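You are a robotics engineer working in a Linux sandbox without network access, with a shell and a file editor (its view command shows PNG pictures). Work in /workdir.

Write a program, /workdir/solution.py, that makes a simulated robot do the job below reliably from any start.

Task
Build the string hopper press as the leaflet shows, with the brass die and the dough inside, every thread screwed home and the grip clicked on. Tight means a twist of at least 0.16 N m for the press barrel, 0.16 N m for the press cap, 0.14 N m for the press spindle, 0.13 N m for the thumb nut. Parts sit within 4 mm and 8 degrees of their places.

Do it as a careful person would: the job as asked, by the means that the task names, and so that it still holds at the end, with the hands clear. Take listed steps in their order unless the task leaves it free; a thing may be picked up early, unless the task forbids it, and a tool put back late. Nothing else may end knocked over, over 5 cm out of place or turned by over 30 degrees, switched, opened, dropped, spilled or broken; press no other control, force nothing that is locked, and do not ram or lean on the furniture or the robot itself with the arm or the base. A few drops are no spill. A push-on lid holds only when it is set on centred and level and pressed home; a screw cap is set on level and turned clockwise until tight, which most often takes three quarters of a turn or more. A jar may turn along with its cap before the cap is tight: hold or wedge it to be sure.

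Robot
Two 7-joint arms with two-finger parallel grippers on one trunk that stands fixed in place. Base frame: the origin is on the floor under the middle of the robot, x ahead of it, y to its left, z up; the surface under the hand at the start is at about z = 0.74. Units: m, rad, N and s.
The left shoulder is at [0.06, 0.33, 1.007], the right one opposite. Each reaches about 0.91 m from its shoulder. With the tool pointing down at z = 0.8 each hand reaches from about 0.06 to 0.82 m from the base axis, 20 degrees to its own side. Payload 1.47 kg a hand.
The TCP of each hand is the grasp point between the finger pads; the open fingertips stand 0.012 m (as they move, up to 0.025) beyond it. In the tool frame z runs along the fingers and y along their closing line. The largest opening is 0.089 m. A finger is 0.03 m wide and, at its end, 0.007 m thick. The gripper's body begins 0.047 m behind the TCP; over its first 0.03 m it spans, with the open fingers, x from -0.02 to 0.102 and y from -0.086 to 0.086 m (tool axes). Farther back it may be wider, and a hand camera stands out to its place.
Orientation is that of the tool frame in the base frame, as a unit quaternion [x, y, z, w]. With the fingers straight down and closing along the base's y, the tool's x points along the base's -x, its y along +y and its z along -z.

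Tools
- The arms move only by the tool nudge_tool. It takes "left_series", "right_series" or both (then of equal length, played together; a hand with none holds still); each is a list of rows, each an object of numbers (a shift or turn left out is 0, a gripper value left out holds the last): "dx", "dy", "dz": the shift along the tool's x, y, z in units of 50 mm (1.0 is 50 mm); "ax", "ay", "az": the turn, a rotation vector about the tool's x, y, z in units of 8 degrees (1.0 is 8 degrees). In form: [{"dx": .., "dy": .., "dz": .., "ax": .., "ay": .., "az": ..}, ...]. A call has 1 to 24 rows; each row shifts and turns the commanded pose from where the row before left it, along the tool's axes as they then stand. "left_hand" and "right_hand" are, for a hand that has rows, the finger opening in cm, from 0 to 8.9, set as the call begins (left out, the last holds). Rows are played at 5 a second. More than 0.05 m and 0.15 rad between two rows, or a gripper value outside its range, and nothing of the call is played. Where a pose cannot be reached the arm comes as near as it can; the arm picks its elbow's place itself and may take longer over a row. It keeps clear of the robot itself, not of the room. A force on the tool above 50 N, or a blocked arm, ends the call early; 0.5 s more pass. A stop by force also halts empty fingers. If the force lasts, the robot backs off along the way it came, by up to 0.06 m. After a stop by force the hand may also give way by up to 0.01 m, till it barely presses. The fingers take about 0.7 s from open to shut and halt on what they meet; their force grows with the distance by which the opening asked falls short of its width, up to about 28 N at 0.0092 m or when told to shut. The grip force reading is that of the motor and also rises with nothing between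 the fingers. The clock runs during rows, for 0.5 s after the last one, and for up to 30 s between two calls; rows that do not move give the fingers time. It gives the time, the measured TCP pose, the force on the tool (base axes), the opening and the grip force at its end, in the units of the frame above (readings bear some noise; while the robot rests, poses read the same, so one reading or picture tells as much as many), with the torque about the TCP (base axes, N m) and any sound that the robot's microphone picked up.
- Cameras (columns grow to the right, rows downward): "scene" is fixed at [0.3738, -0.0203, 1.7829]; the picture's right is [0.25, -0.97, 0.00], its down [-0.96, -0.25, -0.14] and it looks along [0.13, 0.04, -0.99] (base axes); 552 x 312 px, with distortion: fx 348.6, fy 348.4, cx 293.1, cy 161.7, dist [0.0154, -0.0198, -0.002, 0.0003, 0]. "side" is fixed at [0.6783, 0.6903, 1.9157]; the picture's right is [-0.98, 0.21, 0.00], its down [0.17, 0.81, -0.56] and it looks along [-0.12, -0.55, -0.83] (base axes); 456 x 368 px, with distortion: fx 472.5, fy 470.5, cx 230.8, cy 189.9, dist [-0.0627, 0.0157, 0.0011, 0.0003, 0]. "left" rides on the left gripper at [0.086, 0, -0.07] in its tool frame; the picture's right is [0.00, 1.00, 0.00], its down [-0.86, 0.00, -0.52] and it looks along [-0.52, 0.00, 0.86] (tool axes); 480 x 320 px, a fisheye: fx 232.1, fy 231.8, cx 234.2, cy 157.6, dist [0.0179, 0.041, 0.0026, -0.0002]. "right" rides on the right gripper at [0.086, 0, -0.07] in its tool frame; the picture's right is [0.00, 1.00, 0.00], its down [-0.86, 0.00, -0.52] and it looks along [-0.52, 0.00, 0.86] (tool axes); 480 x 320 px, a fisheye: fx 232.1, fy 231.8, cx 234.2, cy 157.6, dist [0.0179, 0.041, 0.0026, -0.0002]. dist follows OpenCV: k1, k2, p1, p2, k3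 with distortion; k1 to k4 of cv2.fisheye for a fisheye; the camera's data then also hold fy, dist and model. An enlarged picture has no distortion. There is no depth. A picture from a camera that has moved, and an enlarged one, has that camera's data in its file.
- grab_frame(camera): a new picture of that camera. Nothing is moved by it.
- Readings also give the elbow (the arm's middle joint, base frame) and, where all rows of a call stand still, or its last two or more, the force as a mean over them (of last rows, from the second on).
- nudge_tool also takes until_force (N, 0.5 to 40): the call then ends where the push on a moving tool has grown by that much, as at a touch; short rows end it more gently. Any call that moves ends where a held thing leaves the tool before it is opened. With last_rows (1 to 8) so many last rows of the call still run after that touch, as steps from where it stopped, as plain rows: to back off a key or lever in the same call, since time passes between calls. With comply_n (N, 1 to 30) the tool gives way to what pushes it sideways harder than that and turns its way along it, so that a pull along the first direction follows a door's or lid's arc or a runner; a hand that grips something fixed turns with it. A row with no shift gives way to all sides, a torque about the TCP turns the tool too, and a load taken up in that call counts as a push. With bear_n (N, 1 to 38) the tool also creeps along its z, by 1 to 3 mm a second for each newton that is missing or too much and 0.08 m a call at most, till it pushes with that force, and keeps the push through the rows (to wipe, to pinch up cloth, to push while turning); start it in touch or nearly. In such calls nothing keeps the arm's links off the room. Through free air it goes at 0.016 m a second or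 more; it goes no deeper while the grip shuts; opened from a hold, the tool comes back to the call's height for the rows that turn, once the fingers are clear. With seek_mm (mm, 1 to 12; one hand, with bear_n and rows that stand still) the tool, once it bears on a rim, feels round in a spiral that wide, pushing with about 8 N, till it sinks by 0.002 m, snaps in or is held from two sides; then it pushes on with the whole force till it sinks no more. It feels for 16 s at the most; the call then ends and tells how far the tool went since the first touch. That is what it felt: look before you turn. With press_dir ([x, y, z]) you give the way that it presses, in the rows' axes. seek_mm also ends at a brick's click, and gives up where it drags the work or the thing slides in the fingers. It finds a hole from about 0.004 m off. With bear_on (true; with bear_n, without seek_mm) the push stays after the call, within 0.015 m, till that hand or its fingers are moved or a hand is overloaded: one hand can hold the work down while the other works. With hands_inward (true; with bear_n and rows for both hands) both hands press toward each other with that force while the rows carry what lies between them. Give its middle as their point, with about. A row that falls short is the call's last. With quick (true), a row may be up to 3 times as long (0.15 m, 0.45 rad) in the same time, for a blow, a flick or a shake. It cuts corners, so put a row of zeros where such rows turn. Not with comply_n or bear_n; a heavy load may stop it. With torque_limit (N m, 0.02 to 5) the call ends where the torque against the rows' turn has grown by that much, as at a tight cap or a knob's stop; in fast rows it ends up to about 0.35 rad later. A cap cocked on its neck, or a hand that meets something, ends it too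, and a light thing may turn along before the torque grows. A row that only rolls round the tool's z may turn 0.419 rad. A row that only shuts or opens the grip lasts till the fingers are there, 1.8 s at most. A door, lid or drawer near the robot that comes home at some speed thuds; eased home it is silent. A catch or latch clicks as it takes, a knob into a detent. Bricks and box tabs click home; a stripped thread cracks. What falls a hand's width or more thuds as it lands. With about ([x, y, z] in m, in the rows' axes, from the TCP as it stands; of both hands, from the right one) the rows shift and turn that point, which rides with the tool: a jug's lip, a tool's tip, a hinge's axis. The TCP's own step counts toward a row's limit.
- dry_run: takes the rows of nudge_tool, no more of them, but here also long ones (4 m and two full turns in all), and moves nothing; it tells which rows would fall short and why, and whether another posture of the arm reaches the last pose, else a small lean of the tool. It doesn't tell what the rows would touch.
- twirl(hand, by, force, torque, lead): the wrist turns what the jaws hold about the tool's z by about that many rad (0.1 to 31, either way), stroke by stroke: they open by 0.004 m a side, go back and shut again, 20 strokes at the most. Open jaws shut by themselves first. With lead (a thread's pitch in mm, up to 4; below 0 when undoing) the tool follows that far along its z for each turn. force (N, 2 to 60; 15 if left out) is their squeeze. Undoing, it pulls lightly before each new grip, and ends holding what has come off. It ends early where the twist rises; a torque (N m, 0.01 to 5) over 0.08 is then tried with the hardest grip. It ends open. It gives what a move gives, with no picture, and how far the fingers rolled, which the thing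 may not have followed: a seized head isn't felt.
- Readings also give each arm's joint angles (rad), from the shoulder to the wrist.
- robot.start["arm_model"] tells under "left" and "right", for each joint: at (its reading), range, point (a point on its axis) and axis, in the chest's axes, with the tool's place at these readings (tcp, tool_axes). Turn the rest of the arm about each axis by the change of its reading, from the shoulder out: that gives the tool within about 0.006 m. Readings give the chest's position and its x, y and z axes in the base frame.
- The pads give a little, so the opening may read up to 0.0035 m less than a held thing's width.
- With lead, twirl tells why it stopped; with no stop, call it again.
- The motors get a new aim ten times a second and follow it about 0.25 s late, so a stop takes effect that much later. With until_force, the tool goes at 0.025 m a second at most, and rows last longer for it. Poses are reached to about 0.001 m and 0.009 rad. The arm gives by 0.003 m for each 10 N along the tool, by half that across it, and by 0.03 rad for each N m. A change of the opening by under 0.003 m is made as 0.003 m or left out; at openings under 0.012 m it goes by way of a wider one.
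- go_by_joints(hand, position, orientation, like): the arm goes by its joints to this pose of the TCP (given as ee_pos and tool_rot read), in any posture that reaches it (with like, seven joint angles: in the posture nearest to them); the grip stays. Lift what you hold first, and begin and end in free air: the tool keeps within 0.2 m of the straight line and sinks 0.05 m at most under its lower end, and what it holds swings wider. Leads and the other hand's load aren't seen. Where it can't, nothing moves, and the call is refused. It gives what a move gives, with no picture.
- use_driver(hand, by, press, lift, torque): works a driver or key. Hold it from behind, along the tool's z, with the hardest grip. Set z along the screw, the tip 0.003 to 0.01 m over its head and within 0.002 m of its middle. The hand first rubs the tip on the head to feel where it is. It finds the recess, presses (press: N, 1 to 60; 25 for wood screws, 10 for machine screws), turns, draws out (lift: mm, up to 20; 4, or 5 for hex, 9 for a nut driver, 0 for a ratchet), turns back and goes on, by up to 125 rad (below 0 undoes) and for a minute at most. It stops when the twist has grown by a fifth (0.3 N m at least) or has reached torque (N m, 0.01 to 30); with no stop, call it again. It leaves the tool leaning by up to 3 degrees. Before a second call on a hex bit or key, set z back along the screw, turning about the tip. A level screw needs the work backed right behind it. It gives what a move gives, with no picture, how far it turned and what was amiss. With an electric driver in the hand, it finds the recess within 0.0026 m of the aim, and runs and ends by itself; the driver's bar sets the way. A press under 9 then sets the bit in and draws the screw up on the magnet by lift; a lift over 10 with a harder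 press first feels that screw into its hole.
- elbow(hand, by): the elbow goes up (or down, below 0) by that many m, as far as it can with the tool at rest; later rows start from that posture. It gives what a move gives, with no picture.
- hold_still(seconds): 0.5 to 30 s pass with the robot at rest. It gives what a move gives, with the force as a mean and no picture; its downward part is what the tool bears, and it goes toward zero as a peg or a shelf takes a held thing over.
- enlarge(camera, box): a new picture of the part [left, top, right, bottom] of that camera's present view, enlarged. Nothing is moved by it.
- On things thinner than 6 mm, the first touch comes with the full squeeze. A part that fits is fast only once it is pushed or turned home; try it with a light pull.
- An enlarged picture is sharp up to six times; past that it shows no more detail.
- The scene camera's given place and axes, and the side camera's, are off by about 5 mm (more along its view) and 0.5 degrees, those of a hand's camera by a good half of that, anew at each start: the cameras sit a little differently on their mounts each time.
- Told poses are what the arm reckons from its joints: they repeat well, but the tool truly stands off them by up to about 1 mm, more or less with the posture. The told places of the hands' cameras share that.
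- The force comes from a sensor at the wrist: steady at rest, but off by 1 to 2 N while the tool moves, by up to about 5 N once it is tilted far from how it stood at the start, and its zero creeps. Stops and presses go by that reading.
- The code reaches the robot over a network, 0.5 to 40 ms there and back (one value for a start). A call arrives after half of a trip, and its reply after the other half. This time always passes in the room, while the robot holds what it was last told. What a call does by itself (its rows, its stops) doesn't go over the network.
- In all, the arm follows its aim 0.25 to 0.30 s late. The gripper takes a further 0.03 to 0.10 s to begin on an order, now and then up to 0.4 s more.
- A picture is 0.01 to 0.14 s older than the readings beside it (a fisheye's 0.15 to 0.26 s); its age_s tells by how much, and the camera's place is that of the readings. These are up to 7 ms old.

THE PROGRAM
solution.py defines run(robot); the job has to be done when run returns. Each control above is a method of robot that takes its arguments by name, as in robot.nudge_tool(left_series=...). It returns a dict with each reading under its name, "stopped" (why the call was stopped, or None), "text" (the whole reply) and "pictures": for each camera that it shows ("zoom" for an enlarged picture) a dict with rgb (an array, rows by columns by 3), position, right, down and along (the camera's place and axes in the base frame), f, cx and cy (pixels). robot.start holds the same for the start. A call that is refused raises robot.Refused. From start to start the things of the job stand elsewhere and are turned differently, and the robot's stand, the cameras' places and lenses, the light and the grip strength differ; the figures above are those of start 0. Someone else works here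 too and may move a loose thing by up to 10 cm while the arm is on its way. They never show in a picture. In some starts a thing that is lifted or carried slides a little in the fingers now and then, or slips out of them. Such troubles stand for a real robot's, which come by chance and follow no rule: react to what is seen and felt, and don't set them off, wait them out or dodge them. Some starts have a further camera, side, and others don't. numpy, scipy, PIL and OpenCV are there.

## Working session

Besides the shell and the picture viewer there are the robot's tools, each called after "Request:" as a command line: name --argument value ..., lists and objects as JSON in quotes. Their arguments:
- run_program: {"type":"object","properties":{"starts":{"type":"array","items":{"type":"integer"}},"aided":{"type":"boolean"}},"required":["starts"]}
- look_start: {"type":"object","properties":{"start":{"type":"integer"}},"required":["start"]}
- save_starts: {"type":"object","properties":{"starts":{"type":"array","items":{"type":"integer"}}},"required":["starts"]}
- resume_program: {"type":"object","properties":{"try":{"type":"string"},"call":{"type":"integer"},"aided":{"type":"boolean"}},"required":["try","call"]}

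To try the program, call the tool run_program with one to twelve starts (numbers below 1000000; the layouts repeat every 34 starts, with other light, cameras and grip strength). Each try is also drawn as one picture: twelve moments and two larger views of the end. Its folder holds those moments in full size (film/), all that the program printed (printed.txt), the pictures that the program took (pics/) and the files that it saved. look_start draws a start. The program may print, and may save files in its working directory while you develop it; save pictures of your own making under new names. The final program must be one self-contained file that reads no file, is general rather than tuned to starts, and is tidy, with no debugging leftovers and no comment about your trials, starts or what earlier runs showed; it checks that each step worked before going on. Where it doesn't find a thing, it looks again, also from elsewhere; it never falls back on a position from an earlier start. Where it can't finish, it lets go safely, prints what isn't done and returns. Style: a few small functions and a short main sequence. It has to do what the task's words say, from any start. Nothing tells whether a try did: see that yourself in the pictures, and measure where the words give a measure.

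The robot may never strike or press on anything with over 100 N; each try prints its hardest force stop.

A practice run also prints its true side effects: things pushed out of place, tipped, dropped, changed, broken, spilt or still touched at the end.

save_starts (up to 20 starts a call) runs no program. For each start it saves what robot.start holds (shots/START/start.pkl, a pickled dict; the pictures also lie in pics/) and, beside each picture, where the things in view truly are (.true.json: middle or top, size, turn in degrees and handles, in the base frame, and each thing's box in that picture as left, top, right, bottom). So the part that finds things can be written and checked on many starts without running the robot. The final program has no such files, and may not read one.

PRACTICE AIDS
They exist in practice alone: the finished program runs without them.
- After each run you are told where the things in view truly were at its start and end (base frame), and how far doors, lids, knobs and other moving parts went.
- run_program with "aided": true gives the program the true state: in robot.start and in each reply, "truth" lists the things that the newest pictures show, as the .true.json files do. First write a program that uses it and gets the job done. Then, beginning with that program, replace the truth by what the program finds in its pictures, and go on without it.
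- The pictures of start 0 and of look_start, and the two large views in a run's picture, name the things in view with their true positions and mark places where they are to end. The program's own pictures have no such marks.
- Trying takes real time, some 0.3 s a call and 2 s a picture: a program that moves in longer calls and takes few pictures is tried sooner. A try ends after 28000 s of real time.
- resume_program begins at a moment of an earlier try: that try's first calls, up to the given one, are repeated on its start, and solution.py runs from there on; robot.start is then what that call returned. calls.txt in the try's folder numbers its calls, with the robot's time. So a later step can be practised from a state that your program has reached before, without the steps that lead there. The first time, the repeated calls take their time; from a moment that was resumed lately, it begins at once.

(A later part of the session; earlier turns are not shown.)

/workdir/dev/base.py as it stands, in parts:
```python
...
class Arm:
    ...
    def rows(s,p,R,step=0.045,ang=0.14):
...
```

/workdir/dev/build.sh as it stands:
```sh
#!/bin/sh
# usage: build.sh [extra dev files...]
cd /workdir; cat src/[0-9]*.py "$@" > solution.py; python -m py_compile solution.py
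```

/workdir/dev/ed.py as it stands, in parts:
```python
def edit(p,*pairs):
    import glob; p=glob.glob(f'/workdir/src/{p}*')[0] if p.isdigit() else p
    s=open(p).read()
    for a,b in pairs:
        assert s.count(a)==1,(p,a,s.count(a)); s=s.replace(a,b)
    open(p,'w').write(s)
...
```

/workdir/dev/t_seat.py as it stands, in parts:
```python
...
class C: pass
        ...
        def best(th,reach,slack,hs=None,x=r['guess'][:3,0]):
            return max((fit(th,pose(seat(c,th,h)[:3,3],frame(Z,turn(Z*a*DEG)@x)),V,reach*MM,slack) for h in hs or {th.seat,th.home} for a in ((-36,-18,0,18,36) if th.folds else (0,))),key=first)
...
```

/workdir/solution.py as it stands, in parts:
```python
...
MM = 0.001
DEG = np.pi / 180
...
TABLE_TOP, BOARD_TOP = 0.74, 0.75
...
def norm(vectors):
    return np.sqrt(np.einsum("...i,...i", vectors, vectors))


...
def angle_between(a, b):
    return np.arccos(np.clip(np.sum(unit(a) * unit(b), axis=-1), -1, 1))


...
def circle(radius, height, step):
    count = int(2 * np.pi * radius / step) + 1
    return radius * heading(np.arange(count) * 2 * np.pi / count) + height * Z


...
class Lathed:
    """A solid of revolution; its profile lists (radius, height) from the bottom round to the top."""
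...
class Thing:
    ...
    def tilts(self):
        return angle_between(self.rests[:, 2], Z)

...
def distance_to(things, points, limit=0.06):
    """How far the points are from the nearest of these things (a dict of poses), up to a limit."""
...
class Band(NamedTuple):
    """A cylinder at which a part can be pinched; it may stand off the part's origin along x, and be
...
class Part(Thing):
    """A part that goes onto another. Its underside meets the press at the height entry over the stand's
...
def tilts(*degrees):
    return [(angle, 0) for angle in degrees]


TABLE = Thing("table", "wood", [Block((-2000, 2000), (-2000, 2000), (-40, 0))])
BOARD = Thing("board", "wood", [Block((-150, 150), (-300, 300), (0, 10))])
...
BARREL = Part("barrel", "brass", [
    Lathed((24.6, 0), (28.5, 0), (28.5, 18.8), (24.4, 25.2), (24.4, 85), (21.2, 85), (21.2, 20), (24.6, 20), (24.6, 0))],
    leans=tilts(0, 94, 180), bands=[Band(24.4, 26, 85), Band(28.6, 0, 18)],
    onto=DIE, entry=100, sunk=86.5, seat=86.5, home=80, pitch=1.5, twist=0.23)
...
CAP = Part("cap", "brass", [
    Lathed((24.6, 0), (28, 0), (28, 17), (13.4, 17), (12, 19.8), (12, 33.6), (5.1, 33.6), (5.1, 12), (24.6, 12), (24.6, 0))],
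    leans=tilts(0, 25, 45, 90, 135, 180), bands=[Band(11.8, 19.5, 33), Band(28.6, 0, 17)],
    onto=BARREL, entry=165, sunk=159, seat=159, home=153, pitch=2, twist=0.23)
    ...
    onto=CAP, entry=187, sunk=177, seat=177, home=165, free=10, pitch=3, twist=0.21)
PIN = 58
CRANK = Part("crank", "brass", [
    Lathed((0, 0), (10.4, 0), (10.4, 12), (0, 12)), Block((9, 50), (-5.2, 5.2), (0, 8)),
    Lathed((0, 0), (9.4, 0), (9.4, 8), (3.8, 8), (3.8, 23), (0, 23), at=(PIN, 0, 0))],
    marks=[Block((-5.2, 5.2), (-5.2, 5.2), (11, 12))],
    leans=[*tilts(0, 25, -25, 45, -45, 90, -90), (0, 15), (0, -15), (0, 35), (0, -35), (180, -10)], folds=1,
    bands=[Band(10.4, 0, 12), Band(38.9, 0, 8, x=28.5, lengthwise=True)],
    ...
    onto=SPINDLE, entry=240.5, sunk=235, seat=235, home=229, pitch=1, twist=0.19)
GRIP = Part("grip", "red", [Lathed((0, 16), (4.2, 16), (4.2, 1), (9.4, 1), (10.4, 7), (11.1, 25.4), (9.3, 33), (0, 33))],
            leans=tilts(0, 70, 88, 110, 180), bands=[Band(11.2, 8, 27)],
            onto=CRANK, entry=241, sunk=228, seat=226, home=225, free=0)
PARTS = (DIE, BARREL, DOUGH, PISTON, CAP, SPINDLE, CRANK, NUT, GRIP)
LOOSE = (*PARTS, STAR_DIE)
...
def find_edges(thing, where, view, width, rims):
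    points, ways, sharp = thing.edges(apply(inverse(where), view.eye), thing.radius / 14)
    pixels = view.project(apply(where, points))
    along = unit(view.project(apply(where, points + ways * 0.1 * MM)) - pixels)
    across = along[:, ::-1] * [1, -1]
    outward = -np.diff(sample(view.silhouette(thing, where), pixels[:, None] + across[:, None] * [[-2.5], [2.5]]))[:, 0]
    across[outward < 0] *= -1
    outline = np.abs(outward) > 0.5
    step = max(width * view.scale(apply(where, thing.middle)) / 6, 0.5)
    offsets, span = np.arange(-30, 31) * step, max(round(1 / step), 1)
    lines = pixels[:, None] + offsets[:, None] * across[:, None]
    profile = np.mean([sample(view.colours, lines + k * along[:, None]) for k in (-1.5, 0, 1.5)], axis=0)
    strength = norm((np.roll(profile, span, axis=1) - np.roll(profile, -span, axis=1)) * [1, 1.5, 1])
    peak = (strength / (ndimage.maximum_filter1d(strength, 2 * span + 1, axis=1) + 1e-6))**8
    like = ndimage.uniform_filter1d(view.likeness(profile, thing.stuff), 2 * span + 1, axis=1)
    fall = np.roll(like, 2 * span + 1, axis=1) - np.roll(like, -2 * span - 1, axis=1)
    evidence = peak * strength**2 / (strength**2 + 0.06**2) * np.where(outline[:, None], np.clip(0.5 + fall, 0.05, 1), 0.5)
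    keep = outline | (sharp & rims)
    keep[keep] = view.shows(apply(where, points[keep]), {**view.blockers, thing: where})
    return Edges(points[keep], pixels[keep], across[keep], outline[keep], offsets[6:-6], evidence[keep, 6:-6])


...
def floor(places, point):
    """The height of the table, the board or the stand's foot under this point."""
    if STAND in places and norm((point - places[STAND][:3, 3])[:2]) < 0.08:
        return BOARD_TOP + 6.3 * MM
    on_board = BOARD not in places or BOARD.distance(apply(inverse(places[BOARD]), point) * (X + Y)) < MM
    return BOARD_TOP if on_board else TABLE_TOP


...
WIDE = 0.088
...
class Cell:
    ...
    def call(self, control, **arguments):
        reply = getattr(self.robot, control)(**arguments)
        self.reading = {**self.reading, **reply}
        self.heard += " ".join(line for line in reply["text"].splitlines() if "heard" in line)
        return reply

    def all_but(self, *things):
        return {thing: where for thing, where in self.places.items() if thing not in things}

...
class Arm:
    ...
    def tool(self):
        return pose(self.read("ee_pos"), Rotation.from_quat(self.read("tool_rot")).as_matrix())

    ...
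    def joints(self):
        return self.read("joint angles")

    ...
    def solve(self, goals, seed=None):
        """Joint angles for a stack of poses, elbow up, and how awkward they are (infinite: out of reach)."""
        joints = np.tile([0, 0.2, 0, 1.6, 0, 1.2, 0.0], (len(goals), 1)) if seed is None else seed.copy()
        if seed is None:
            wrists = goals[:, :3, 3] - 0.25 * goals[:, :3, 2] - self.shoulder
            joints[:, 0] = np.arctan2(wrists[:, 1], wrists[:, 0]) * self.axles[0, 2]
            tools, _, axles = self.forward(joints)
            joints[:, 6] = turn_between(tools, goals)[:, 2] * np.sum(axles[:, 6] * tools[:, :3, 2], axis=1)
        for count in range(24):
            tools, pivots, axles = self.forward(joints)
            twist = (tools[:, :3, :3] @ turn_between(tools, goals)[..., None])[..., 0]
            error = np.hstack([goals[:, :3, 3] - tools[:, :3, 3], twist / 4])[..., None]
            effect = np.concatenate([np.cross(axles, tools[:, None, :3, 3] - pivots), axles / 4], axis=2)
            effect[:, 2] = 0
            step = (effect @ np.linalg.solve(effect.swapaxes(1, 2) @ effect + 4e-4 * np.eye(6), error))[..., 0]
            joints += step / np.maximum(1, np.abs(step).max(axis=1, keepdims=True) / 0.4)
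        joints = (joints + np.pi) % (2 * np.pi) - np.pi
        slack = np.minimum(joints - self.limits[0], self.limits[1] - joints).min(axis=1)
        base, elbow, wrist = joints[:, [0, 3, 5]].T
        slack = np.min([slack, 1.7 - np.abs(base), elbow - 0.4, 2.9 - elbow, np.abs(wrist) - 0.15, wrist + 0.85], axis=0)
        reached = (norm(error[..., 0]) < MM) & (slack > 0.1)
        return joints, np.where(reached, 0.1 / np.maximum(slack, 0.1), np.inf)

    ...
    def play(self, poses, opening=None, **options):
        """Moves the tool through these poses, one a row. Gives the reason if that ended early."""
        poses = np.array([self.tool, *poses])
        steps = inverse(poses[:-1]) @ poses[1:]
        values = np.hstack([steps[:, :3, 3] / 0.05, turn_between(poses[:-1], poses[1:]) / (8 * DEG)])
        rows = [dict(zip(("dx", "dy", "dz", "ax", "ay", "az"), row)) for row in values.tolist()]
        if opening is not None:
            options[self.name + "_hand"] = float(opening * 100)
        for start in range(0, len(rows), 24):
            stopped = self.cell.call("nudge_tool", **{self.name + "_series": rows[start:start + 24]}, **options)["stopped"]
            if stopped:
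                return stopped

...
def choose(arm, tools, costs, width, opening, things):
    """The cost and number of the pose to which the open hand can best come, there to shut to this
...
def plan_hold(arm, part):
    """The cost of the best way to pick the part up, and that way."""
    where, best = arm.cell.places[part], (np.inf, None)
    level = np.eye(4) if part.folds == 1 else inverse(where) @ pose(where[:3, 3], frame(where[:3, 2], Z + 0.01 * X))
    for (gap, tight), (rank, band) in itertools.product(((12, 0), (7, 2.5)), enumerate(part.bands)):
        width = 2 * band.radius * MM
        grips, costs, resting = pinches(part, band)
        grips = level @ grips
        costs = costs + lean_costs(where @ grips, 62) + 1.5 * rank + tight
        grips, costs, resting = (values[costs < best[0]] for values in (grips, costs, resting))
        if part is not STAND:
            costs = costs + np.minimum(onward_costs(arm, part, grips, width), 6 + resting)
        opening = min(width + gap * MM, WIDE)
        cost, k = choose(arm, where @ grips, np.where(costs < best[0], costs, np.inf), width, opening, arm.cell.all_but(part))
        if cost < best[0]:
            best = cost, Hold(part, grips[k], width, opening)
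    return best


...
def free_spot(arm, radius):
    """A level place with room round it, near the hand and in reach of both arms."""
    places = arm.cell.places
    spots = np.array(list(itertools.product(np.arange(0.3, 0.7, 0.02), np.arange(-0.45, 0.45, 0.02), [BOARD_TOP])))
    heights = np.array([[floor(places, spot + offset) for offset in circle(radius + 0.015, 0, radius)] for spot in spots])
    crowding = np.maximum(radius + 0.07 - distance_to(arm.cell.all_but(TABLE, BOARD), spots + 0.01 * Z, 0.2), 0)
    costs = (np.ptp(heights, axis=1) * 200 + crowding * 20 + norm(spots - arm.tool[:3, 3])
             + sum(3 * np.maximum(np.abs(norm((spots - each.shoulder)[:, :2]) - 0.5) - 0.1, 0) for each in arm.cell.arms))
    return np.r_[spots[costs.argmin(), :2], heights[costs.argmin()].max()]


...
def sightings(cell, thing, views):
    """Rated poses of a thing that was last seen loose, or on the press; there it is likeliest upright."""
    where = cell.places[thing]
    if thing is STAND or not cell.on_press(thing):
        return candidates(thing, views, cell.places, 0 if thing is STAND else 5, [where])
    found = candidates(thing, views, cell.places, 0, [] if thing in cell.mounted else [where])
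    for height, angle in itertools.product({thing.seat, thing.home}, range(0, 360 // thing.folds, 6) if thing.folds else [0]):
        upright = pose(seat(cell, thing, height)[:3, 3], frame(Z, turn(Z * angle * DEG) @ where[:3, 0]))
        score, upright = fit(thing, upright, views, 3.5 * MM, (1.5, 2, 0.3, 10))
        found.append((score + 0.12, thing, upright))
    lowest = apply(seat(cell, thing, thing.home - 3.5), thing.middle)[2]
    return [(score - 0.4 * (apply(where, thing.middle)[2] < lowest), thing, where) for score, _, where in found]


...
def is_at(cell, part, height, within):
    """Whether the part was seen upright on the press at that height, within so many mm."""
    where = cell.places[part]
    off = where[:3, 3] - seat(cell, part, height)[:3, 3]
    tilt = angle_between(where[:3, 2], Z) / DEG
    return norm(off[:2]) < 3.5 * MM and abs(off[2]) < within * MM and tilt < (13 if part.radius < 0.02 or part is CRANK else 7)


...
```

```bash
cd /workdir; cat dev/ed.py; cp -r src dev/src_046; python - <<'EOF'
import sys; sys.path.insert(0,'dev')
from ed import edit
edit('15',
("""    Lathed((24.6, 0), (28.5, 0), (28.5, 18.8), (24.4, 25.2), (24.4, 85), (21.2, 85), (21.2, 20), (24.6, 20), (24.6, 0))],""",
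"""    Lathed((24.6, 0), (28.5, 0), (28.5, 18.8), (24.4, 25.2), (24.4, 85),
           (21.2, 85), (21.2, 20), (24.6, 20), (24.6, 0))],"""),
("""    Lathed((24.6, 0), (28, 0), (28, 17), (13.4, 17), (12, 19.8), (12, 33.6), (5.1, 33.6), (5.1, 12), (24.6, 12), (24.6, 0))],""",
"""    Lathed((24.6, 0), (28, 0), (28, 17), (13.4, 17), (12, 19.8), (12, 33.6),
           (5.1, 33.6), (5.1, 12), (24.6, 12), (24.6, 0))],"""),
("""GRIP = Part("grip", "red", [Lathed((0, 16), (4.2, 16), (4.2, 1), (9.4, 1), (10.4, 7), (11.1, 25.4), (9.3, 33), (0, 33))],
            leans=tilts(0, 70, 88, 110, 180), bands=[Band(11.2, 8, 27)],
            onto=CRANK, entry=241, sunk=228, seat=226, home=225, free=0)""",
"""GRIP = Part("grip", "red", [
    Lathed((0, 16), (4.2, 16), (4.2, 1), (9.4, 1), (10.4, 7), (11.1, 25.4), (9.3, 33), (0, 33))],
    leans=tilts(0, 70, 88, 110, 180), bands=[Band(11.2, 8, 27)],
    onto=CRANK, entry=241, sunk=228, seat=226, home=225, free=0)"""),
("""PIN = 58
""","""PIN = 58  # the crank's pin, from its hub
"""))
edit('20',
("""    evidence = peak * strength**2 / (strength**2 + 0.06**2) * np.where(outline[:, None], np.clip(0.5 + fall, 0.05, 1), 0.5)
""","""    apt = np.where(outline[:, None], np.clip(0.5 + fall, 0.05, 1), 0.5)
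    evidence = peak * strength**2 / (strength**2 + 0.06**2) * apt
"""))
edit('30',
("        for count in range(24):","        for _ in range(24):"),
("""        slack = np.minimum(joints - self.limits[0], self.limits[1] - joints).min(axis=1)
        base, elbow, wrist = joints[:, [0, 3, 5]].T
        slack = np.min([slack, 1.7 - np.abs(base), elbow - 0.4, 2.9 - elbow, np.abs(wrist) - 0.15, wrist + 0.85], axis=0)
""","""        base, elbow, wrist = joints[:, [0, 3, 5]].T
        slack = np.min([*(joints - self.limits[0]).T, *(self.limits[1] - joints).T,
                        1.7 - np.abs(base), elbow - 0.4, 2.9 - elbow, np.abs(wrist) - 0.15, wrist + 0.85], axis=0)
"""),
("""            stopped = self.cell.call("nudge_tool", **{self.name + "_series": rows[start:start + 24]}, **options)["stopped"]
""","""            options[self.name + "_series"] = rows[start:start + 24]
            stopped = self.cell.call("nudge_tool", **options)["stopped"]
"""))
edit('40',
("""        opening = min(width + gap * MM, WIDE)
        cost, k = choose(arm, where @ grips, np.where(costs < best[0], costs, np.inf), width, opening, arm.cell.all_but(part))
""","""        opening, costs = min(width + gap * MM, WIDE), np.where(costs < best[0], costs, np.inf)
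        cost, k = choose(arm, where @ grips, costs, width, opening, arm.cell.all_but(part))
"""),
("""    places = arm.cell.places
    spots = np.array(list(itertools.product(np.arange(0.3, 0.7, 0.02), np.arange(-0.45, 0.45, 0.02), [BOARD_TOP])))
    heights = np.array([[floor(places, spot + offset) for offset in circle(radius + 0.015, 0, radius)] for spot in spots])
    crowding = np.maximum(radius + 0.07 - distance_to(arm.cell.all_but(TABLE, BOARD), spots + 0.01 * Z, 0.2), 0)
    costs = (np.ptp(heights, axis=1) * 200 + crowding * 20 + norm(spots - arm.tool[:3, 3])
             + sum(3 * np.maximum(np.abs(norm((spots - each.shoulder)[:, :2]) - 0.5) - 0.1, 0) for each in arm.cell.arms))
""","""    cell, ring = arm.cell, circle(radius + 0.015, 0, radius)
    spots = np.array(list(itertools.product(np.arange(0.3, 0.7, 0.02), np.arange(-0.45, 0.45, 0.02), [BOARD_TOP])))
    heights = np.array([[floor(cell.places, spot + offset) for offset in ring] for spot in spots])
    crowding = np.maximum(radius + 0.07 - distance_to(cell.all_but(TABLE, BOARD), spots + 0.01 * Z, 0.2), 0)
    strain = sum(np.maximum(np.abs(norm((spots - each.shoulder)[:, :2]) - 0.5) - 0.1, 0) for each in cell.arms)
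    costs = np.ptp(heights, axis=1) * 200 + crowding * 20 + strain * 3 + norm(spots - arm.tool[:3, 3])
"""))
edit('50',
("""    for height, angle in itertools.product({thing.seat, thing.home}, range(0, 360 // thing.folds, 6) if thing.folds else [0]):
""","""    angles = range(0, 360 // thing.folds, 6) if thing.folds else [0]
    for height, angle in itertools.product({thing.seat, thing.home}, angles):
"""),
("""    tilt = angle_between(where[:3, 2], Z) / DEG
    return norm(off[:2]) < 3.5 * MM and abs(off[2]) < within * MM and tilt < (13 if part.radius < 0.02 or part is CRANK else 7)
""","""    upright = angle_between(where[:3, 2], Z) < (13 if part.radius < 0.02 or part is CRANK else 7) * DEG
    return upright and norm(off[:2]) < 3.5 * MM and abs(off[2]) < within * MM
"""))
EOF
sh dev/build.sh; awk 'length>120' solution.py | wc -l; sh dev/build.sh dev/hook.py
```

```text
def edit(p,*pairs):
    import glob; p=glob.glob(f'/workdir/src/{p}*')[0] if p.isdigit() else p
    s=open(p).read()
    for a,b in pairs:
        assert s.count(a)==1,(p,a,s.count(a)); s=s.replace(a,b)
    open(p,'w').write(s)
def between(p,a,b,new):
    import glob; p=glob.glob(f'/workdir/src/{p}*')[0] if p.isdigit() else p
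    s=open(p).read(); i=s.index(a); j=s.index(b,i) if b else len(s); open(p,'w').write(s[:i]+new+s[j:])
0
```

Request:
run_program --starts '[79,92,93,94,95,96,97]' --aided true

```text
start 79: the program ran to its end; ended at 1209 s after 521 calls; force stops 0; side effects: none; picture: runs/053_start79/film.png
truly, at the start (base frame, m): press stand middle [0.713, -0.097, 0.796], turned -90.0 degrees; brass die middle [0.553, -0.251, 0.754], turned -6.0 degrees; rice dough roll middle [0.718, 0.227, 0.762], turned -114.0 degrees; press piston middle [0.699, 0.069, 0.76], turned -168.0 degrees; press crank middle [0.594, -0.307, 0.762], turned -179.0 degrees; press barrel middle [0.827, 0.075, 0.777], turned 92.0 degrees; press cap middle [0.713, -0.251, 0.767], turned -137.0 degrees; press spindle middle [0.837, -0.071, 0.762], turned -173.0 degrees; thumb nut middle [0.641, -0.239, 0.759], turned -178.0 degrees; crank grip middle [0.838, -0.36, 0.761], turned -35.0 degrees; beech board middle [0.713, -0.097, 0.757], turned -90.0 degrees
truly, at the end (base frame, m): press stand middle [0.63, -0.077, 0.796], turned -90.0 degrees; brass die middle [0.63, -0.078, 0.843], turned -64.0 degrees; rice dough roll middle [0.631, -0.079, 0.872], turned -174.0 degrees; press piston middle [0.631, -0.077, 0.904], turned -174.0 degrees; press crank middle [0.607, -0.094, 0.979], turned -146.0 degrees; press barrel middle [0.63, -0.077, 0.873], turned -124.0 degrees; press cap middle [0.63, -0.077, 0.92], turned -124.0 degrees; press spindle middle [0.63, -0.077, 0.953], turned 125.0 degrees; thumb nut middle [0.63, -0.077, 0.988], turned -171.0 degrees; crank grip middle [0.583, -0.11, 0.992], turned -106.0 degrees
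[811s #361] Trouble: stopped in row 5 (right hand): the held thing left the tool; the commanded pose is now the measured one

start 92: the program ran to its end; ended at 1138 s after 473 calls; force stops 0; side effects: none; picture: runs/053_start92/film.png
truly, at the start (base frame, m): press stand middle [0.601, 0.0, 0.796], turned 95.0 degrees; brass die middle [0.523, 0.138, 0.757], turned 90.0 degrees; rice dough roll middle [0.743, 0.255, 0.772], turned -71.0 degrees; press piston middle [0.599, 0.221, 0.76], turned -37.0 degrees; press crank middle [0.511, -0.187, 0.762], turned 126.0 degrees; press barrel middle [0.698, 0.143, 0.792], turned 90.0 degrees; press cap middle [0.71, -0.199, 0.767], turned 60.0 degrees; press spindle middle [0.736, -0.063, 0.762], turned -11.0 degrees; thumb nut middle [0.524, -0.275, 0.759], turned 65.0 degrees; crank grip middle [0.699, -0.328, 0.751], turned 135.0 degrees; steel star die middle [0.523, 0.238, 0.757], turned 90.0 degrees; beech board middle [0.613, 0.003, 0.757], turned -90.0 degrees
truly, at the end (base frame, m): press stand middle [0.592, -0.005, 0.796], turned 95.0 degrees; brass die middle [0.592, -0.005, 0.843], turned 60.0 degrees; rice dough roll middle [0.592, -0.007, 0.872], turned -102.0 degrees; press piston middle [0.592, -0.005, 0.904], turned -79.0 degrees; press crank middle [0.577, 0.019, 0.979], turned 119.0 degrees; press barrel middle [0.592, -0.005, 0.873], turned 69.0 degrees; press cap middle [0.592, -0.005, 0.92], turned 96.0 degrees; press spindle middle [0.592, -0.005, 0.953], turned 120.0 degrees; thumb nut middle [0.592, -0.005, 0.988], turned 11.0 degrees; crank grip middle [0.563, 0.045, 0.992], turned -79.0 degrees
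[775s #347] Trouble: stopped (right hand): the held thing left the tool; the commanded pose is now the measured one

start 93: the program ran to its end; ended at 1211 s after 513 calls; force stops 0; side effects: none; picture: runs/053_start93/film.png
truly, at the start (base frame, m): press stand middle [0.663, -0.047, 0.796], turned -90.0 degrees; brass die middle [0.628, 0.084, 0.757], turned -10.0 degrees; rice dough roll middle [0.754, 0.231, 0.772], turned 176.0 degrees; press piston middle [0.79, -0.079, 0.76], turned -92.0 degrees; press crank middle [0.668, -0.36, 0.756], turned -1.0 degrees; press barrel middle [0.748, 0.093, 0.792], turned 90.0 degrees; press cap middle [0.653, -0.187, 0.767], turned 90.0 degrees; press spindle middle [0.794, -0.021, 0.761], turned 9.0 degrees; thumb nut middle [0.772, -0.33, 0.759], turned -113.0 degrees; crank grip middle [0.521, -0.206, 0.761], turned 8.0 degrees; steel star die middle [0.573, 0.188, 0.757], turned 90.0 degrees; beech board middle [0.663, -0.047, 0.757], turned -90.0 degrees
truly, at the end (base frame, m): press stand middle [0.613, -0.042, 0.796], turned -91.0 degrees; brass die middle [0.613, -0.042, 0.843], turned 0.0 degrees; rice dough roll middle [0.611, -0.042, 0.872], turned 133.0 degrees; press piston middle [0.614, -0.042, 0.904], turned -122.0 degrees; press crank middle [0.586, -0.033, 0.979], turned 160.0 degrees; press barrel middle [0.613, -0.042, 0.873], turned 104.0 degrees; press cap middle [0.613, -0.042, 0.92], turned 108.0 degrees; press spindle middle [0.613, -0.042, 0.953], turned 71.0 degrees; thumb nut middle [0.613, -0.042, 0.988], turned -115.0 degrees; crank grip middle [0.559, -0.023, 0.992], turned 95.0 degrees
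[145s #88] Trouble: stopped (right hand): the held thing left the tool; the commanded pose is now the measured one
[812s #352] Trouble: stopped (right hand): the held thing left the tool; the commanded pose is now the measured one

start 94: the program ran to its end; ended at 1202 s after 516 calls; force stops 0; side effects: none; picture: runs/053_start94/film.png
truly, at the start (base frame, m): press stand middle [0.612, 0.025, 0.796], turned -90.0 degrees; brass die middle [0.481, 0.191, 0.757], turned 24.0 degrees; rice dough roll middle [0.61, 0.264, 0.772], turned 32.0 degrees; press piston middle [0.727, 0.061, 0.76], turned -180.0 degrees; press crank middle [0.603, -0.317, 0.752], turned -110.0 degrees; press barrel middle [0.684, 0.181, 0.777], turned 54.0 degrees; press cap middle [0.602, -0.115, 0.767], turned 90.0 degrees; press spindle middle [0.691, -0.161, 0.762], turned -37.0 degrees; thumb nut middle [0.553, -0.273, 0.759], turned 96.0 degrees; crank grip middle [0.536, -0.145, 0.761], turned -128.0 degrees; steel star die middle [0.522, 0.26, 0.757], turned 90.0 degrees; beech board middle [0.612, 0.025, 0.757], turned -90.0 degrees
truly, at the end (base frame, m): press stand middle [0.591, 0.01, 0.796], turned -89.0 degrees; brass die middle [0.591, 0.01, 0.843], turned -8.0 degrees; rice dough roll middle [0.592, 0.01, 0.872], turned -2.0 degrees; press piston middle [0.592, 0.009, 0.904], turned -174.0 degrees; press crank middle [0.564, 0.018, 0.979], turned 161.0 degrees; press barrel middle [0.591, 0.01, 0.873], turned -137.0 degrees; press cap middle [0.591, 0.01, 0.92], turned 79.0 degrees; press spindle middle [0.591, 0.01, 0.953], turned -108.0 degrees; thumb nut middle [0.591, 0.01, 0.988], turned 80.0 degrees; crank grip middle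 [0.536, 0.028, 0.992], turned -67.0 degrees
[283s #151] Trouble: stopped in row 2 (left hand): the held thing left the tool; the commanded pose is now the measured one

start 95: the program ran to its end; ended at 1194 s after 496 calls; force stops 0; side effects: none; picture: runs/053_start95/film.png
truly, at the start (base frame, m): press stand middle [0.613, 0.003, 0.796], turned -90.0 degrees; brass die middle [0.506, 0.17, 0.757], turned 104.0 degrees; rice dough roll middle [0.689, 0.292, 0.772], turned -145.0 degrees; press piston middle [0.608, 0.143, 0.76], turned 90.0 degrees; press crank middle [0.599, -0.233, 0.762], turned -42.0 degrees; press barrel middle [0.736, 0.15, 0.777], turned 170.0 degrees; press cap middle [0.603, -0.137, 0.767], turned 90.0 degrees; press spindle middle [0.742, -0.039, 0.762], turned 176.0 degrees; thumb nut middle [0.699, -0.334, 0.749], turned -31.0 degrees; crank grip middle [0.735, -0.217, 0.761], turned 96.0 degrees; steel star die middle [0.523, 0.238, 0.757], turned 90.0 degrees; beech board middle [0.613, 0.003, 0.757], turned -90.0 degrees; green napkin middle [0.588, -0.563, 0.763], its own corners [[0.603, -0.567, 0.741], [0.621, -0.46, 0.741], [0.556, -0.495, 0.754], [0.571, -0.683, 0.741]], 23% lying open
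truly, at the end (base frame, m): press stand middle [0.6, -0.008, 0.796], turned -89.0 degrees; brass die middle [0.6, -0.008, 0.843], turned 77.0 degrees; rice dough roll middle [0.599, -0.007, 0.872], turned -171.0 degrees; press piston middle [0.599, -0.008, 0.904], turned 73.0 degrees; press crank middle [0.575, 0.005, 0.979], turned 154.0 degrees; press barrel middle [0.6, -0.008, 0.873], turned 95.0 degrees; press cap middle [0.6, -0.008, 0.92], turned 87.0 degrees; press spindle middle [0.6, -0.008, 0.953], turned 64.0 degrees; thumb nut middle [0.6, -0.008, 0.988], turned 11.0 degrees; crank grip middle [0.548, 0.018, 0.992], turned 104.0 degrees
[102s #72] Trouble: the fingers missed the brass die

start 96: the program ran to its end; ended at 1220 s after 514 calls; force stops 0; side effects: none; picture: runs/053_start96/film.png
truly, at the start (base frame, m): press stand middle [0.663, -0.047, 0.796], turned -90.0 degrees; brass die middle [0.551, 0.084, 0.757], turned -100.0 degrees; rice dough roll middle [0.717, 0.303, 0.76], turned 6.0 degrees; press piston middle [0.746, 0.118, 0.76], turned 155.0 degrees; press crank middle [0.524, -0.181, 0.762], turned 68.0 degrees; press barrel middle [0.652, 0.167, 0.777], turned 87.0 degrees; press cap middle [0.693, -0.21, 0.767], turned -144.0 degrees; press spindle middle [0.787, 0.028, 0.762], turned -133.0 degrees; thumb nut middle [0.669, -0.319, 0.759], turned 108.0 degrees; crank grip middle [0.565, -0.285, 0.761], turned -37.0 degrees; steel star die middle [0.573, 0.188, 0.757], turned 90.0 degrees; beech board middle [0.663, -0.047, 0.757], turned -90.0 degrees
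truly, at the end (base frame, m): press stand middle [0.611, -0.039, 0.796], turned -90.0 degrees; brass die middle [0.612, -0.039, 0.843], turned -91.0 degrees; rice dough roll middle [0.612, -0.039, 0.872], turned 0.0 degrees; press piston middle [0.612, -0.04, 0.904], turned 161.0 degrees; press crank middle [0.588, -0.023, 0.979], turned 145.0 degrees; press barrel middle [0.611, -0.039, 0.873], turned -167.0 degrees; press cap middle [0.611, -0.039, 0.92], turned -137.0 degrees; press spindle middle [0.611, -0.039, 0.953], turned -124.0 degrees; thumb nut middle [0.611, -0.039, 0.988], turned 152.0 degrees; crank grip middle [0.564, -0.006, 0.992], turned -107.0 degrees
[158s #108] Trouble: stopped (left hand): the held thing left the tool; the commanded pose is now the measured one

start 97: the program ran to its end; ended at 1131 s after 452 calls; force stops 0; side effects: none; picture: runs/053_start97/film.png
truly, at the start (base frame, m): press stand middle [0.663, 0.053, 0.796], turned -90.0 degrees; brass die middle [0.573, 0.188, 0.757], turned 90.0 degrees; rice dough roll middle [0.749, 0.28, 0.772], turned -17.0 degrees; press piston middle [0.787, 0.079, 0.76], turned 83.0 degrees; press crank middle [0.598, -0.266, 0.752], turned 18.0 degrees; press barrel middle [0.778, 0.187, 0.777], turned -136.0 degrees; press cap middle [0.64, -0.119, 0.767], turned -169.0 degrees; press spindle middle [0.804, 0.026, 0.761], turned 1.0 degrees; thumb nut middle [0.519, -0.112, 0.759], turned 113.0 degrees; crank grip middle [0.746, -0.209, 0.761], turned -27.0 degrees; steel star die middle [0.573, 0.288, 0.757], turned 90.0 degrees; beech board middle [0.663, 0.053, 0.757], turned -90.0 degrees
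truly, at the end (base frame, m): press stand middle [0.593, 0.014, 0.796], turned -81.0 degrees; brass die middle [0.594, 0.014, 0.843], turned 89.0 degrees; rice dough roll middle [0.594, 0.015, 0.872], turned -24.0 degrees; press piston middle [0.594, 0.014, 0.904], turned 109.0 degrees; press crank middle [0.575, 0.035, 0.979], turned 130.0 degrees; press barrel middle [0.593, 0.014, 0.873], turned 53.0 degrees; press cap middle [0.593, 0.014, 0.92], turned -165.0 degrees; press spindle middle [0.593, 0.014, 0.953], turned -139.0 degrees; thumb nut middle [0.593, 0.014, 0.988], turned 67.0 degrees; crank grip middle [0.556, 0.058, 0.992], turned 150.0 degrees
```

```bash
cd /workdir; cat dev/ctx.sh; sh dev/ctx.sh 5 053_start79 053_start92 053_start93 053_start94 053_start95 053_start96 | cut -c1-190; grep -h "ODD\|refused" runs/053_*/log.txt | cut -c1-200; sed -n 1,30p runs/053_start97/log.txt | cut -c1-170
```

```text
#!/bin/sh
# context before each Trouble: ctx.sh N runs...
n=$1; shift
for r in "$@"; do echo "== $r"; grep -B$n "PRINT" /workdir/runs/$r/log.txt | cut -c1-230; done
== 053_start79
[795s #353] plan_hold right crank cost 2.6 w 21/33 lean 0 slant 0 tip [0. 0. 2.] cpu 3
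[795s #353] plan_seat right [629.4 -76.5 967.3] tilt 0.0 yaw -136 cpu 0
[805s #357]   fit approach crank 0.85 moved [-0.1 -0.3 -0. ] turned [ 0.  -0.1 -0. ] ERR [0.3 1.3 0.1]
[810s #360] grasp right w 20.8 f 27.7 cpu 0
[811s #361]   stop nudge_tool stopped in row 5 (right hand): the held thing left the tool; the commanded pose is now the measured one
[811s #361] PRINT Trouble: stopped in row 5 (right hand): the held thing left the tool; the commanded pose is now the measured one [88.0, 0.0]
== 053_start92
[771s #344] grasp right w 22.0 f 28.2 cpu 0
[772s #345] plan_seat right [591.7  -5.5 984.3] tilt 0.0 yaw 70 cpu 0
[772s #345] set_on right
[775s #347]   stop go_by_joints stopped (right hand): the held thing left the tool; the commanded pose is now the measured one
[775s #347]    ['heard: thud']
[775s #347] PRINT Trouble: stopped (right hand): the held thing left the tool; the commanded pose is now the measured one [88.0, 0.0]
== 053_start93
[135s #82]   fit approach spindle 0.58 moved [0.3 0.4 0. ] turned [ 0.  -0.   0.2] ERR [1.5 0.  0.7]
[139s #85] grasp right w 24.7 f 27.7 cpu 0
[141s #86] set_down right
[141s #86] plan_rest right [478.5  37.9 745.4] tilt 80.1 yaw -143 cpu 0
[145s #88]   stop go_by_joints stopped (right hand): the held thing left the tool; the commanded pose is now the measured one
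[145s #88] PRINT Trouble: stopped (right hand): the held thing left the tool; the commanded pose is now the measured one [88.8, 0.0]
--
[803s #347]   fit approach crank 0.93 moved [-0.2 -0.1  0. ] turned [-0.  -0.1  0.1] ERR [ 0.7  0.4 -0.2]
[808s #350] grasp right w 78.0 f 28.1 cpu 0
[810s #351] plan_seat right [613.2 -41.5 966.6] tilt 0.0 yaw 165 cpu 0
[810s #351] set_on right
[812s #352]   stop go_by_joints stopped (right hand): the held thing left the tool; the commanded pose is now the measured one
[812s #352] PRINT Trouble: stopped (right hand): the held thing left the tool; the commanded pose is now the measured one [87.6, 14.4]
== 053_start94
[270s #143] plan_hold left dough cost 0.7 w 40/52 lean 0 slant 0 tip [-0. -0. 22.] cpu 3
[270s #143] plan_seat left [590.8   9.5 894.6] tilt 0.0 yaw 120 cpu 0
[278s #147]   fit approach dough 0.91 moved [ 0.1 -0.1  0. ] turned [-0.1  0.1  0. ] ERR [-0.5 -0.2  0.2]
[283s #150] grasp left w 32.8 f 21.2 cpu 0
[283s #151]   stop nudge_tool stopped in row 2 (left hand): the held thing left the tool; the commanded pose is now the measured one
[283s #151] PRINT Trouble: stopped in row 2 (left hand): the held thing left the tool; the commanded pose is now the measured one [35.5, 88.9]
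== 053_start95
[82s #58] mount brass die
[87s #64]   seen brass die [0.58, 0.95, 0.33, 0.18, 0.93, 0.12, 0.59, 0.95, 0.95, 0.95, 0.58, 0.59, 0.59] [505.2 169.3 749.8] tilt 0.3 yaw 17 moved [ 0.1  1.6 -4. ] ERR [-0.7 -0.7 -0.2]
[87s #64] plan_hold left brass die cost 1.4 w 48/60 lean 0 slant 0 tip [ 0.  -0.   4.2] cpu 4
[87s #64] plan_seat left [599.4  -7.6 837.9] tilt 0.0 yaw 0 cpu 0
[96s #68]   fit approach brass die 0.94 moved [-0.2  0.3  0. ] turned [-0.  0.  0.] ERR [-0.9 -0.4 -0.2]
[102s #72] PRINT Trouble: the fingers missed the brass die [59.2, 88.8]
== 053_start96
[155s #105] grasp left w 48.7 f 26.7 cpu 0
[156s #106] plan_seat left [611.6 -39.4 836.1] tilt 0.0 yaw 118 cpu 0
[156s #106] set_on left
[158s #107]    ['heard: thud']
[158s #108]   stop go_by_joints stopped (left hand): the held thing left the tool; the commanded pose is now the measured one
[158s #108] PRINT Trouble: stopped (left hand): the held thing left the tool; the commanded pose is now the measured one [0.0, 88.3]
[638s #313] refused go_by_joints it found no way there; nothing moved
[572s #267] refused go_by_joints it found no way there; nothing moved
[16s #11] find_stand 0.16@[872. -52.] 0.15@[885. -49.] 0.49@[ 637. -508.] 0.49@[ 637. -508.] 1.04@[661.  54.] 1.04@[661.  54.]ERR [-1.6  1.3  0. ] cpu 1
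[16s #11] find_stand 0.18@[868. -52.] 0.18@[868. -52.] 0.51@[ 637. -508.] 1.06@[661.  54.] 1.06@[661.  54.]ERR [-1.6  1.3  0. ] cpu 1
[35s #26]   fit calibrate stand 1.46 moved [ 0.7 -0.8 -0.1] turned [ 0.  0. -0.] ERR [-0.9  0.5 -0.1]
[55s #42]   fit calibrate stand 1.52 moved [1.6 0.6 0.5] turned [-0.  0. -0.] ERR [0.6 1.2 0.4]
[55s #42] recognise s die 0.92 [-0.3  0.3  1.6]; arrel 0.82 [-0.9  0.3  4.5]; dough 0.93 [-1.   0.3  2.8]; iston 1.02 [-1.7  1.5  3.4]; cap 1.11 [-0.6  1.5 -2.1]; indle 0
[55s #42] plan_hold left stand cost 1.7 w 49/61 lean 0 slant 0 tip [ 0.  0. 81.] cpu 1
[73s #46]   fit approach stand 1.11 moved [ 0.  -0.1 -0. ] turned [-0.1 -0.1 -0. ] ERR [0.6 1.  0.4]
[78s #49] grasp left w 48.8 f 28.0 cpu 0
[90s #58]   seen stand [1.08] [593.7  14.8 750.2] tilt 0.0 yaw 1 moved [ 6.1  0.  -0.2] ERR [0.7 0.8 0.2]
[90s #58] mount brass die
[95s #64]   seen brass die [0.98, 0.67, 0.64, 0.63, 0.97, 0.06, 0.67, 0.98, 0.98, 0.97, 0.67, 0.67, 0.67] [571.5 187.4 749.9] tilt 0.1 yaw 0 moved [-1.1 -0.9 -1.7] ERR [ 
[95s #64] plan_hold left brass die cost 1.3 w 48/60 lean 0 slant 0 tip [ 0.  -0.   4.2] cpu 4
[95s #64] plan_seat left [593.7  14.8 838.2] tilt 0.0 yaw 0 cpu 0
[104s #68]   fit approach brass die 0.92 moved [-0.1 -0.2 -0. ] turned [ 0. -0.  0.] ERR [ 0.5  0.2 -0.1]
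[108s #71] grasp left w 47.1 f 28.0 cpu 0
[110s #72] plan_seat left [593.7  14.8 838.2] tilt 0.0 yaw 0 cpu 0
[110s #72] set_on left
[113s #76]   fit measure_load brass die 0.88 moved [-0.2 -0.6 -0.2] turned [-0.4  0.1  0. ] ERR [1.4 0.  0.3] truth tilt 0
[113s #77]   fit measure_press stand 1.25 moved [ 0.1 -0.3  0.1] turned [-0. -0. -0.] ERR [0.8 0.5 0.3]
[120s #81] lower left True off [0.3 0.2 0.5] force [ 0.5 -0.1 -0.3] cpu 0
[129s #89]   seen brass die [0.75, 0.64] [593.8  15.2 836. ] tilt 0.2 yaw -2 moved [-0.1  0.7 -0.3] ERR [ 0.8  0.2 -0. ]
[129s #89]   upright brass die 0.76 [593.8  15.1 836. ] tilt 0.0 yaw 3 ERR [0.8 0.1 0. ]
[129s #89] mount barrel
[138s #96]   seen barrel [0.92, 0.43, 0.38, 0.3, 0.16, 0.24, 0.43, 0.48, 0.92, 0.92, 0.41, 0.4, 0.45] [757.3 224.6 781.3] tilt 94.2 yaw 28 moved [ 0.4 -0.  -3.3] ERR [0.5
[138s #96] plan_hold left barrel cost 5.2 w 49/61 lean 35 slant 75 tip [ 2.  -5.1 41.8] cpu 4
[138s #96] plan_seat left [593.8  15.1 836.8] tilt 0.0 yaw 123 cpu 0
[147s #100]   fit approach barrel 0.90 moved [-0.2  0.   0.1] turned [-0.2 -0.1 -0.1] ERR [0.2 1.3 1.2]
[152s #103] grasp left w 48.8 f 28.0 cpu 0
[154s #104] plan_seat left [593.8  15.1 836.8] tilt 0.0 yaw -27 cpu 0
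[154s #104] set_on left
```

```bash
cd /workdir; grep -A22 "#150\] grasp" runs/053_start94/log.txt | cut -c1-250; grep -B12 "#150\] grasp" runs/053_start94/log.txt | grep dough | cut -c1-250;  sed -n 146,153p runs/053_start94/calls.txt; echo; grep -A9 "#72\] PRINT" runs/053_start95/log.txt | cut -c1-200; sed -n 68,73p runs/053_start95/calls.txt; grep -h -A1 "fit approach dough" runs/0[345]*/log.txt | grep grasp | awk '{print $6,$8}' | sort | uniq -c | sort -k3 -n | tr '\n' ';'
```

```text
[283s #150] grasp left w 32.8 f 21.2 cpu 0
[283s #151]   stop nudge_tool stopped in row 2 (left hand): the held thing left the tool; the commanded pose is now the measured one
[283s #151] PRINT Trouble: stopped in row 2 (left hand): the held thing left the tool; the commanded pose is now the measured one [35.5, 88.9]
[283s #151] clear_hands
[284s #152] set_down left
[284s #152] plan_rest left [399.9 109.9 740.1] tilt 0.3 yaw 157 cpu 0
[290s #155]   stop nudge_tool stopped in row 3 (left hand): the force on the tool changed 
[297s #158] survey
[310s #168] find_stand 0.13@[572.  60.] 0.89@[591.  10.] 0.89@[591.  10.]ERR [ 0.4  0.2 -0.4] cpu 0
[310s #168] recognise dough 0.72 [126.3 149.9  14.5]; iston 0.96 [0.8 0.9 1.2]; cap 1.12 [ 1.5  0.8 -1.5]; indle 0.89 [0.8 0.9 1.9]; crank 0.98 [2.4 0.5 1.1]; b nut 0.92 [ 1.5  0.3 -0.3]; grip 0.79 [ 0.2 -0.2 -1.1]; r die 0.88  FOUND ['cap', 'crank',
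[310s #168] mount dough
[332s #175]   seen dough [1.01, 1.01, 0.28, 0.29, 1.02, 0.29, 1.02, 1.02, 1.02, 1.02, 0.25, 0.3, 0.23] [401.2 109.2 784.5] tilt 179.9 yaw -17 moved [-5.9  0.1 -7.6] ERR [ 0.2 -0.8  0.5]
[332s #175] plan_hold left dough cost 0.8 w 40/52 lean 0 slant 0 tip [-0. -0. 22.] cpu 2
[332s #175] plan_seat left [590.8   9.5 894.6] tilt 0.0 yaw -30 cpu 0
[338s #179]   fit approach dough 1.01 moved [-0.1  0.5 -0. ] turned [ 0.   0.1 -0. ] ERR [ 0.1 -0.3  0.5]
[342s #182] grasp left w 35.9 f 2.3 cpu 0
[344s #183] plan_seat left [590.8   9.5 894.6] tilt 0.0 yaw -30 cpu 0
[344s #183] set_on left
[348s #187]   fit measure_press barrel 0.95 moved [-0.2 -0.   0.1] turned [-0.  0. -0.] ERR [-0.4 -0.6 -0.4]
[358s #192]   stop nudge_tool stopped in row 1 (left hand): the force on the tool changed 
[358s #192] lower left True off [ 0.4 -0.3 -0.6] force [-0.1  0.1  0.7] cpu 0
[370s #201]   seen dough [1.0, 0.99] [591.   10.2 849.8] tilt 0.8 yaw -29 moved [0.7 0.8 0.2] ERR [-0.7  0.2 -0.3]
[370s #201]   upright dough 0.99 [591.4  10.2 849.8] tilt 0.0 yaw -30 ERR [-0.6  0.2 -0.2]
[263s #136] mount dough
[270s #143]   seen dough [0.94, 0.94, 0.3, 0.3, 0.94, 0.29, 0.94, 0.94, 0.94, 0.94, 0.33, 0.27, 0.27] [609.4 262.9 750.1] tilt 0.0 yaw 171 moved [-1.7 -0.9 -0.5] ERR [-0.6 -0.1  0.1]
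[270s #143] plan_hold left dough cost 0.7 w 40/52 lean 0 slant 0 tip [-0. -0. 22.] cpu 3
[278s #147]   fit approach dough 0.91 moved [ 0.1 -0.1  0. ] turned [-0.1  0.1  0. ] ERR [-0.5 -0.2  0.2]
146 278.2 s nudge_tool
147 278.2 s enlarge
148 279.1 s nudge_tool
149 281.4 s nudge_tool
150 282.6 s nudge_tool
151 283.4 s nudge_tool
152 284.5 s nudge_tool
153 287.1 s go_by_joints

[102s #72] PRINT Trouble: the fingers missed the brass die [59.2, 88.8]
[102s #72] clear_hands
[106s #74] survey
[118s #84] find_stand 0.20@[563.  43.] 1.06@[600.  -8.] 1.06@[600.  -8.] 1.06@[600.  -8.]ERR [-0.2 -1.  -0.1] cpu 1
[118s #84] recognise s die 0.89 [-0.2 -0.5 -1.1]; arrel 0.91 [-0.5  0.8 -1.2]; dough 0.94 [-0.3  1.5  4.8]; iston 1.05 [-0.7 -0.1 -0.8]; cap 1.16 [ 0.3 -1.  -1.1]; indle 0.77 [ 1.4  1.4 -2.3]; crank 1
[118s #84] mount brass die
[144s #91]   seen brass die [0.96, 0.62, 0.57, 0.57, 0.95, 0.22, 0.62, 0.95, 0.96, 0.96, 0.61, 0.62, 0.61] [556.7 132.7 749.7] tilt 0.2 yaw 30 moved [-0.1  0.2  0.8] ERR [-0.3 -0.3 -0.3]
[144s #91] plan_hold left brass die cost 1.4 w 48/60 lean 0 slant 0 tip [ 0.  -0.   4.2] cpu 2
[144s #91] plan_seat left [599.4  -7.6 837.9] tilt 0.0 yaw -30 cpu 0
[152s #95]   fit approach brass die 0.95 moved [-0.2 -0.4  0. ] turned [ 0.  0. -0.] ERR [-0.5 -0.6 -0.3]
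68 95.8 s enlarge
69 96.6 s nudge_tool
70 98.9 s nudge_tool
71 100.4 s nudge_tool
72 101.6 s nudge_tool
73 104.3 s nudge_tool
      1 35.9 1.7;      1 36.4 1.8;      1 36.1 1.9;      2 36.0 1.9;      2 36.4 1.9;      1 35.9 2.0;      1 36.4 2.0;      2 36.0 2.0;      1 35.9 2.1;      1 36.4 2.1;      1 36.0 2.2;      1 36.4 2.2;      1 35.5 2.3;      1 35.9 2.3;      1 36.3 2.3;      1 36.4 2.3;      4 36.0 2.3;      1 35.9 2.4;      1 36.1 2.4;      1 36.5 2.4;      2 36.0 2.4;      1 35.6 2.5;      1 35.7 2.5;      1 35.9 2.5;      1 36.0 2.5;      1 34.8 2.6;      1 35.6 2.6;      1 35.7 2.6;      1 36.0 2.6;      1 35.5 2.7;      1 35.7 2.7;      1 36.5 2.7;      2 35.6 2.7;      3 36.0 2.7;      1 35.9 2.8;      2 35.6 2.8;      2 36.4 2.8;      3 36.0 2.8;      1 35.6 2.9;      1 35.7 2.9;      1 36.0 2.9;      1 36.3 2.9;      2 35.5 2.9;      1 35.2 3.1;      1 35.6 3.1;      1 35.9 3.1;      1 36.0 3.1;      1 35.7 3.2;      1 36.0 3.3;      1 36.0 3.8;      1 35.2 4.1;      1 35.3 4.3;      1 32.8 20.5;      1 32.8 21.2;
```

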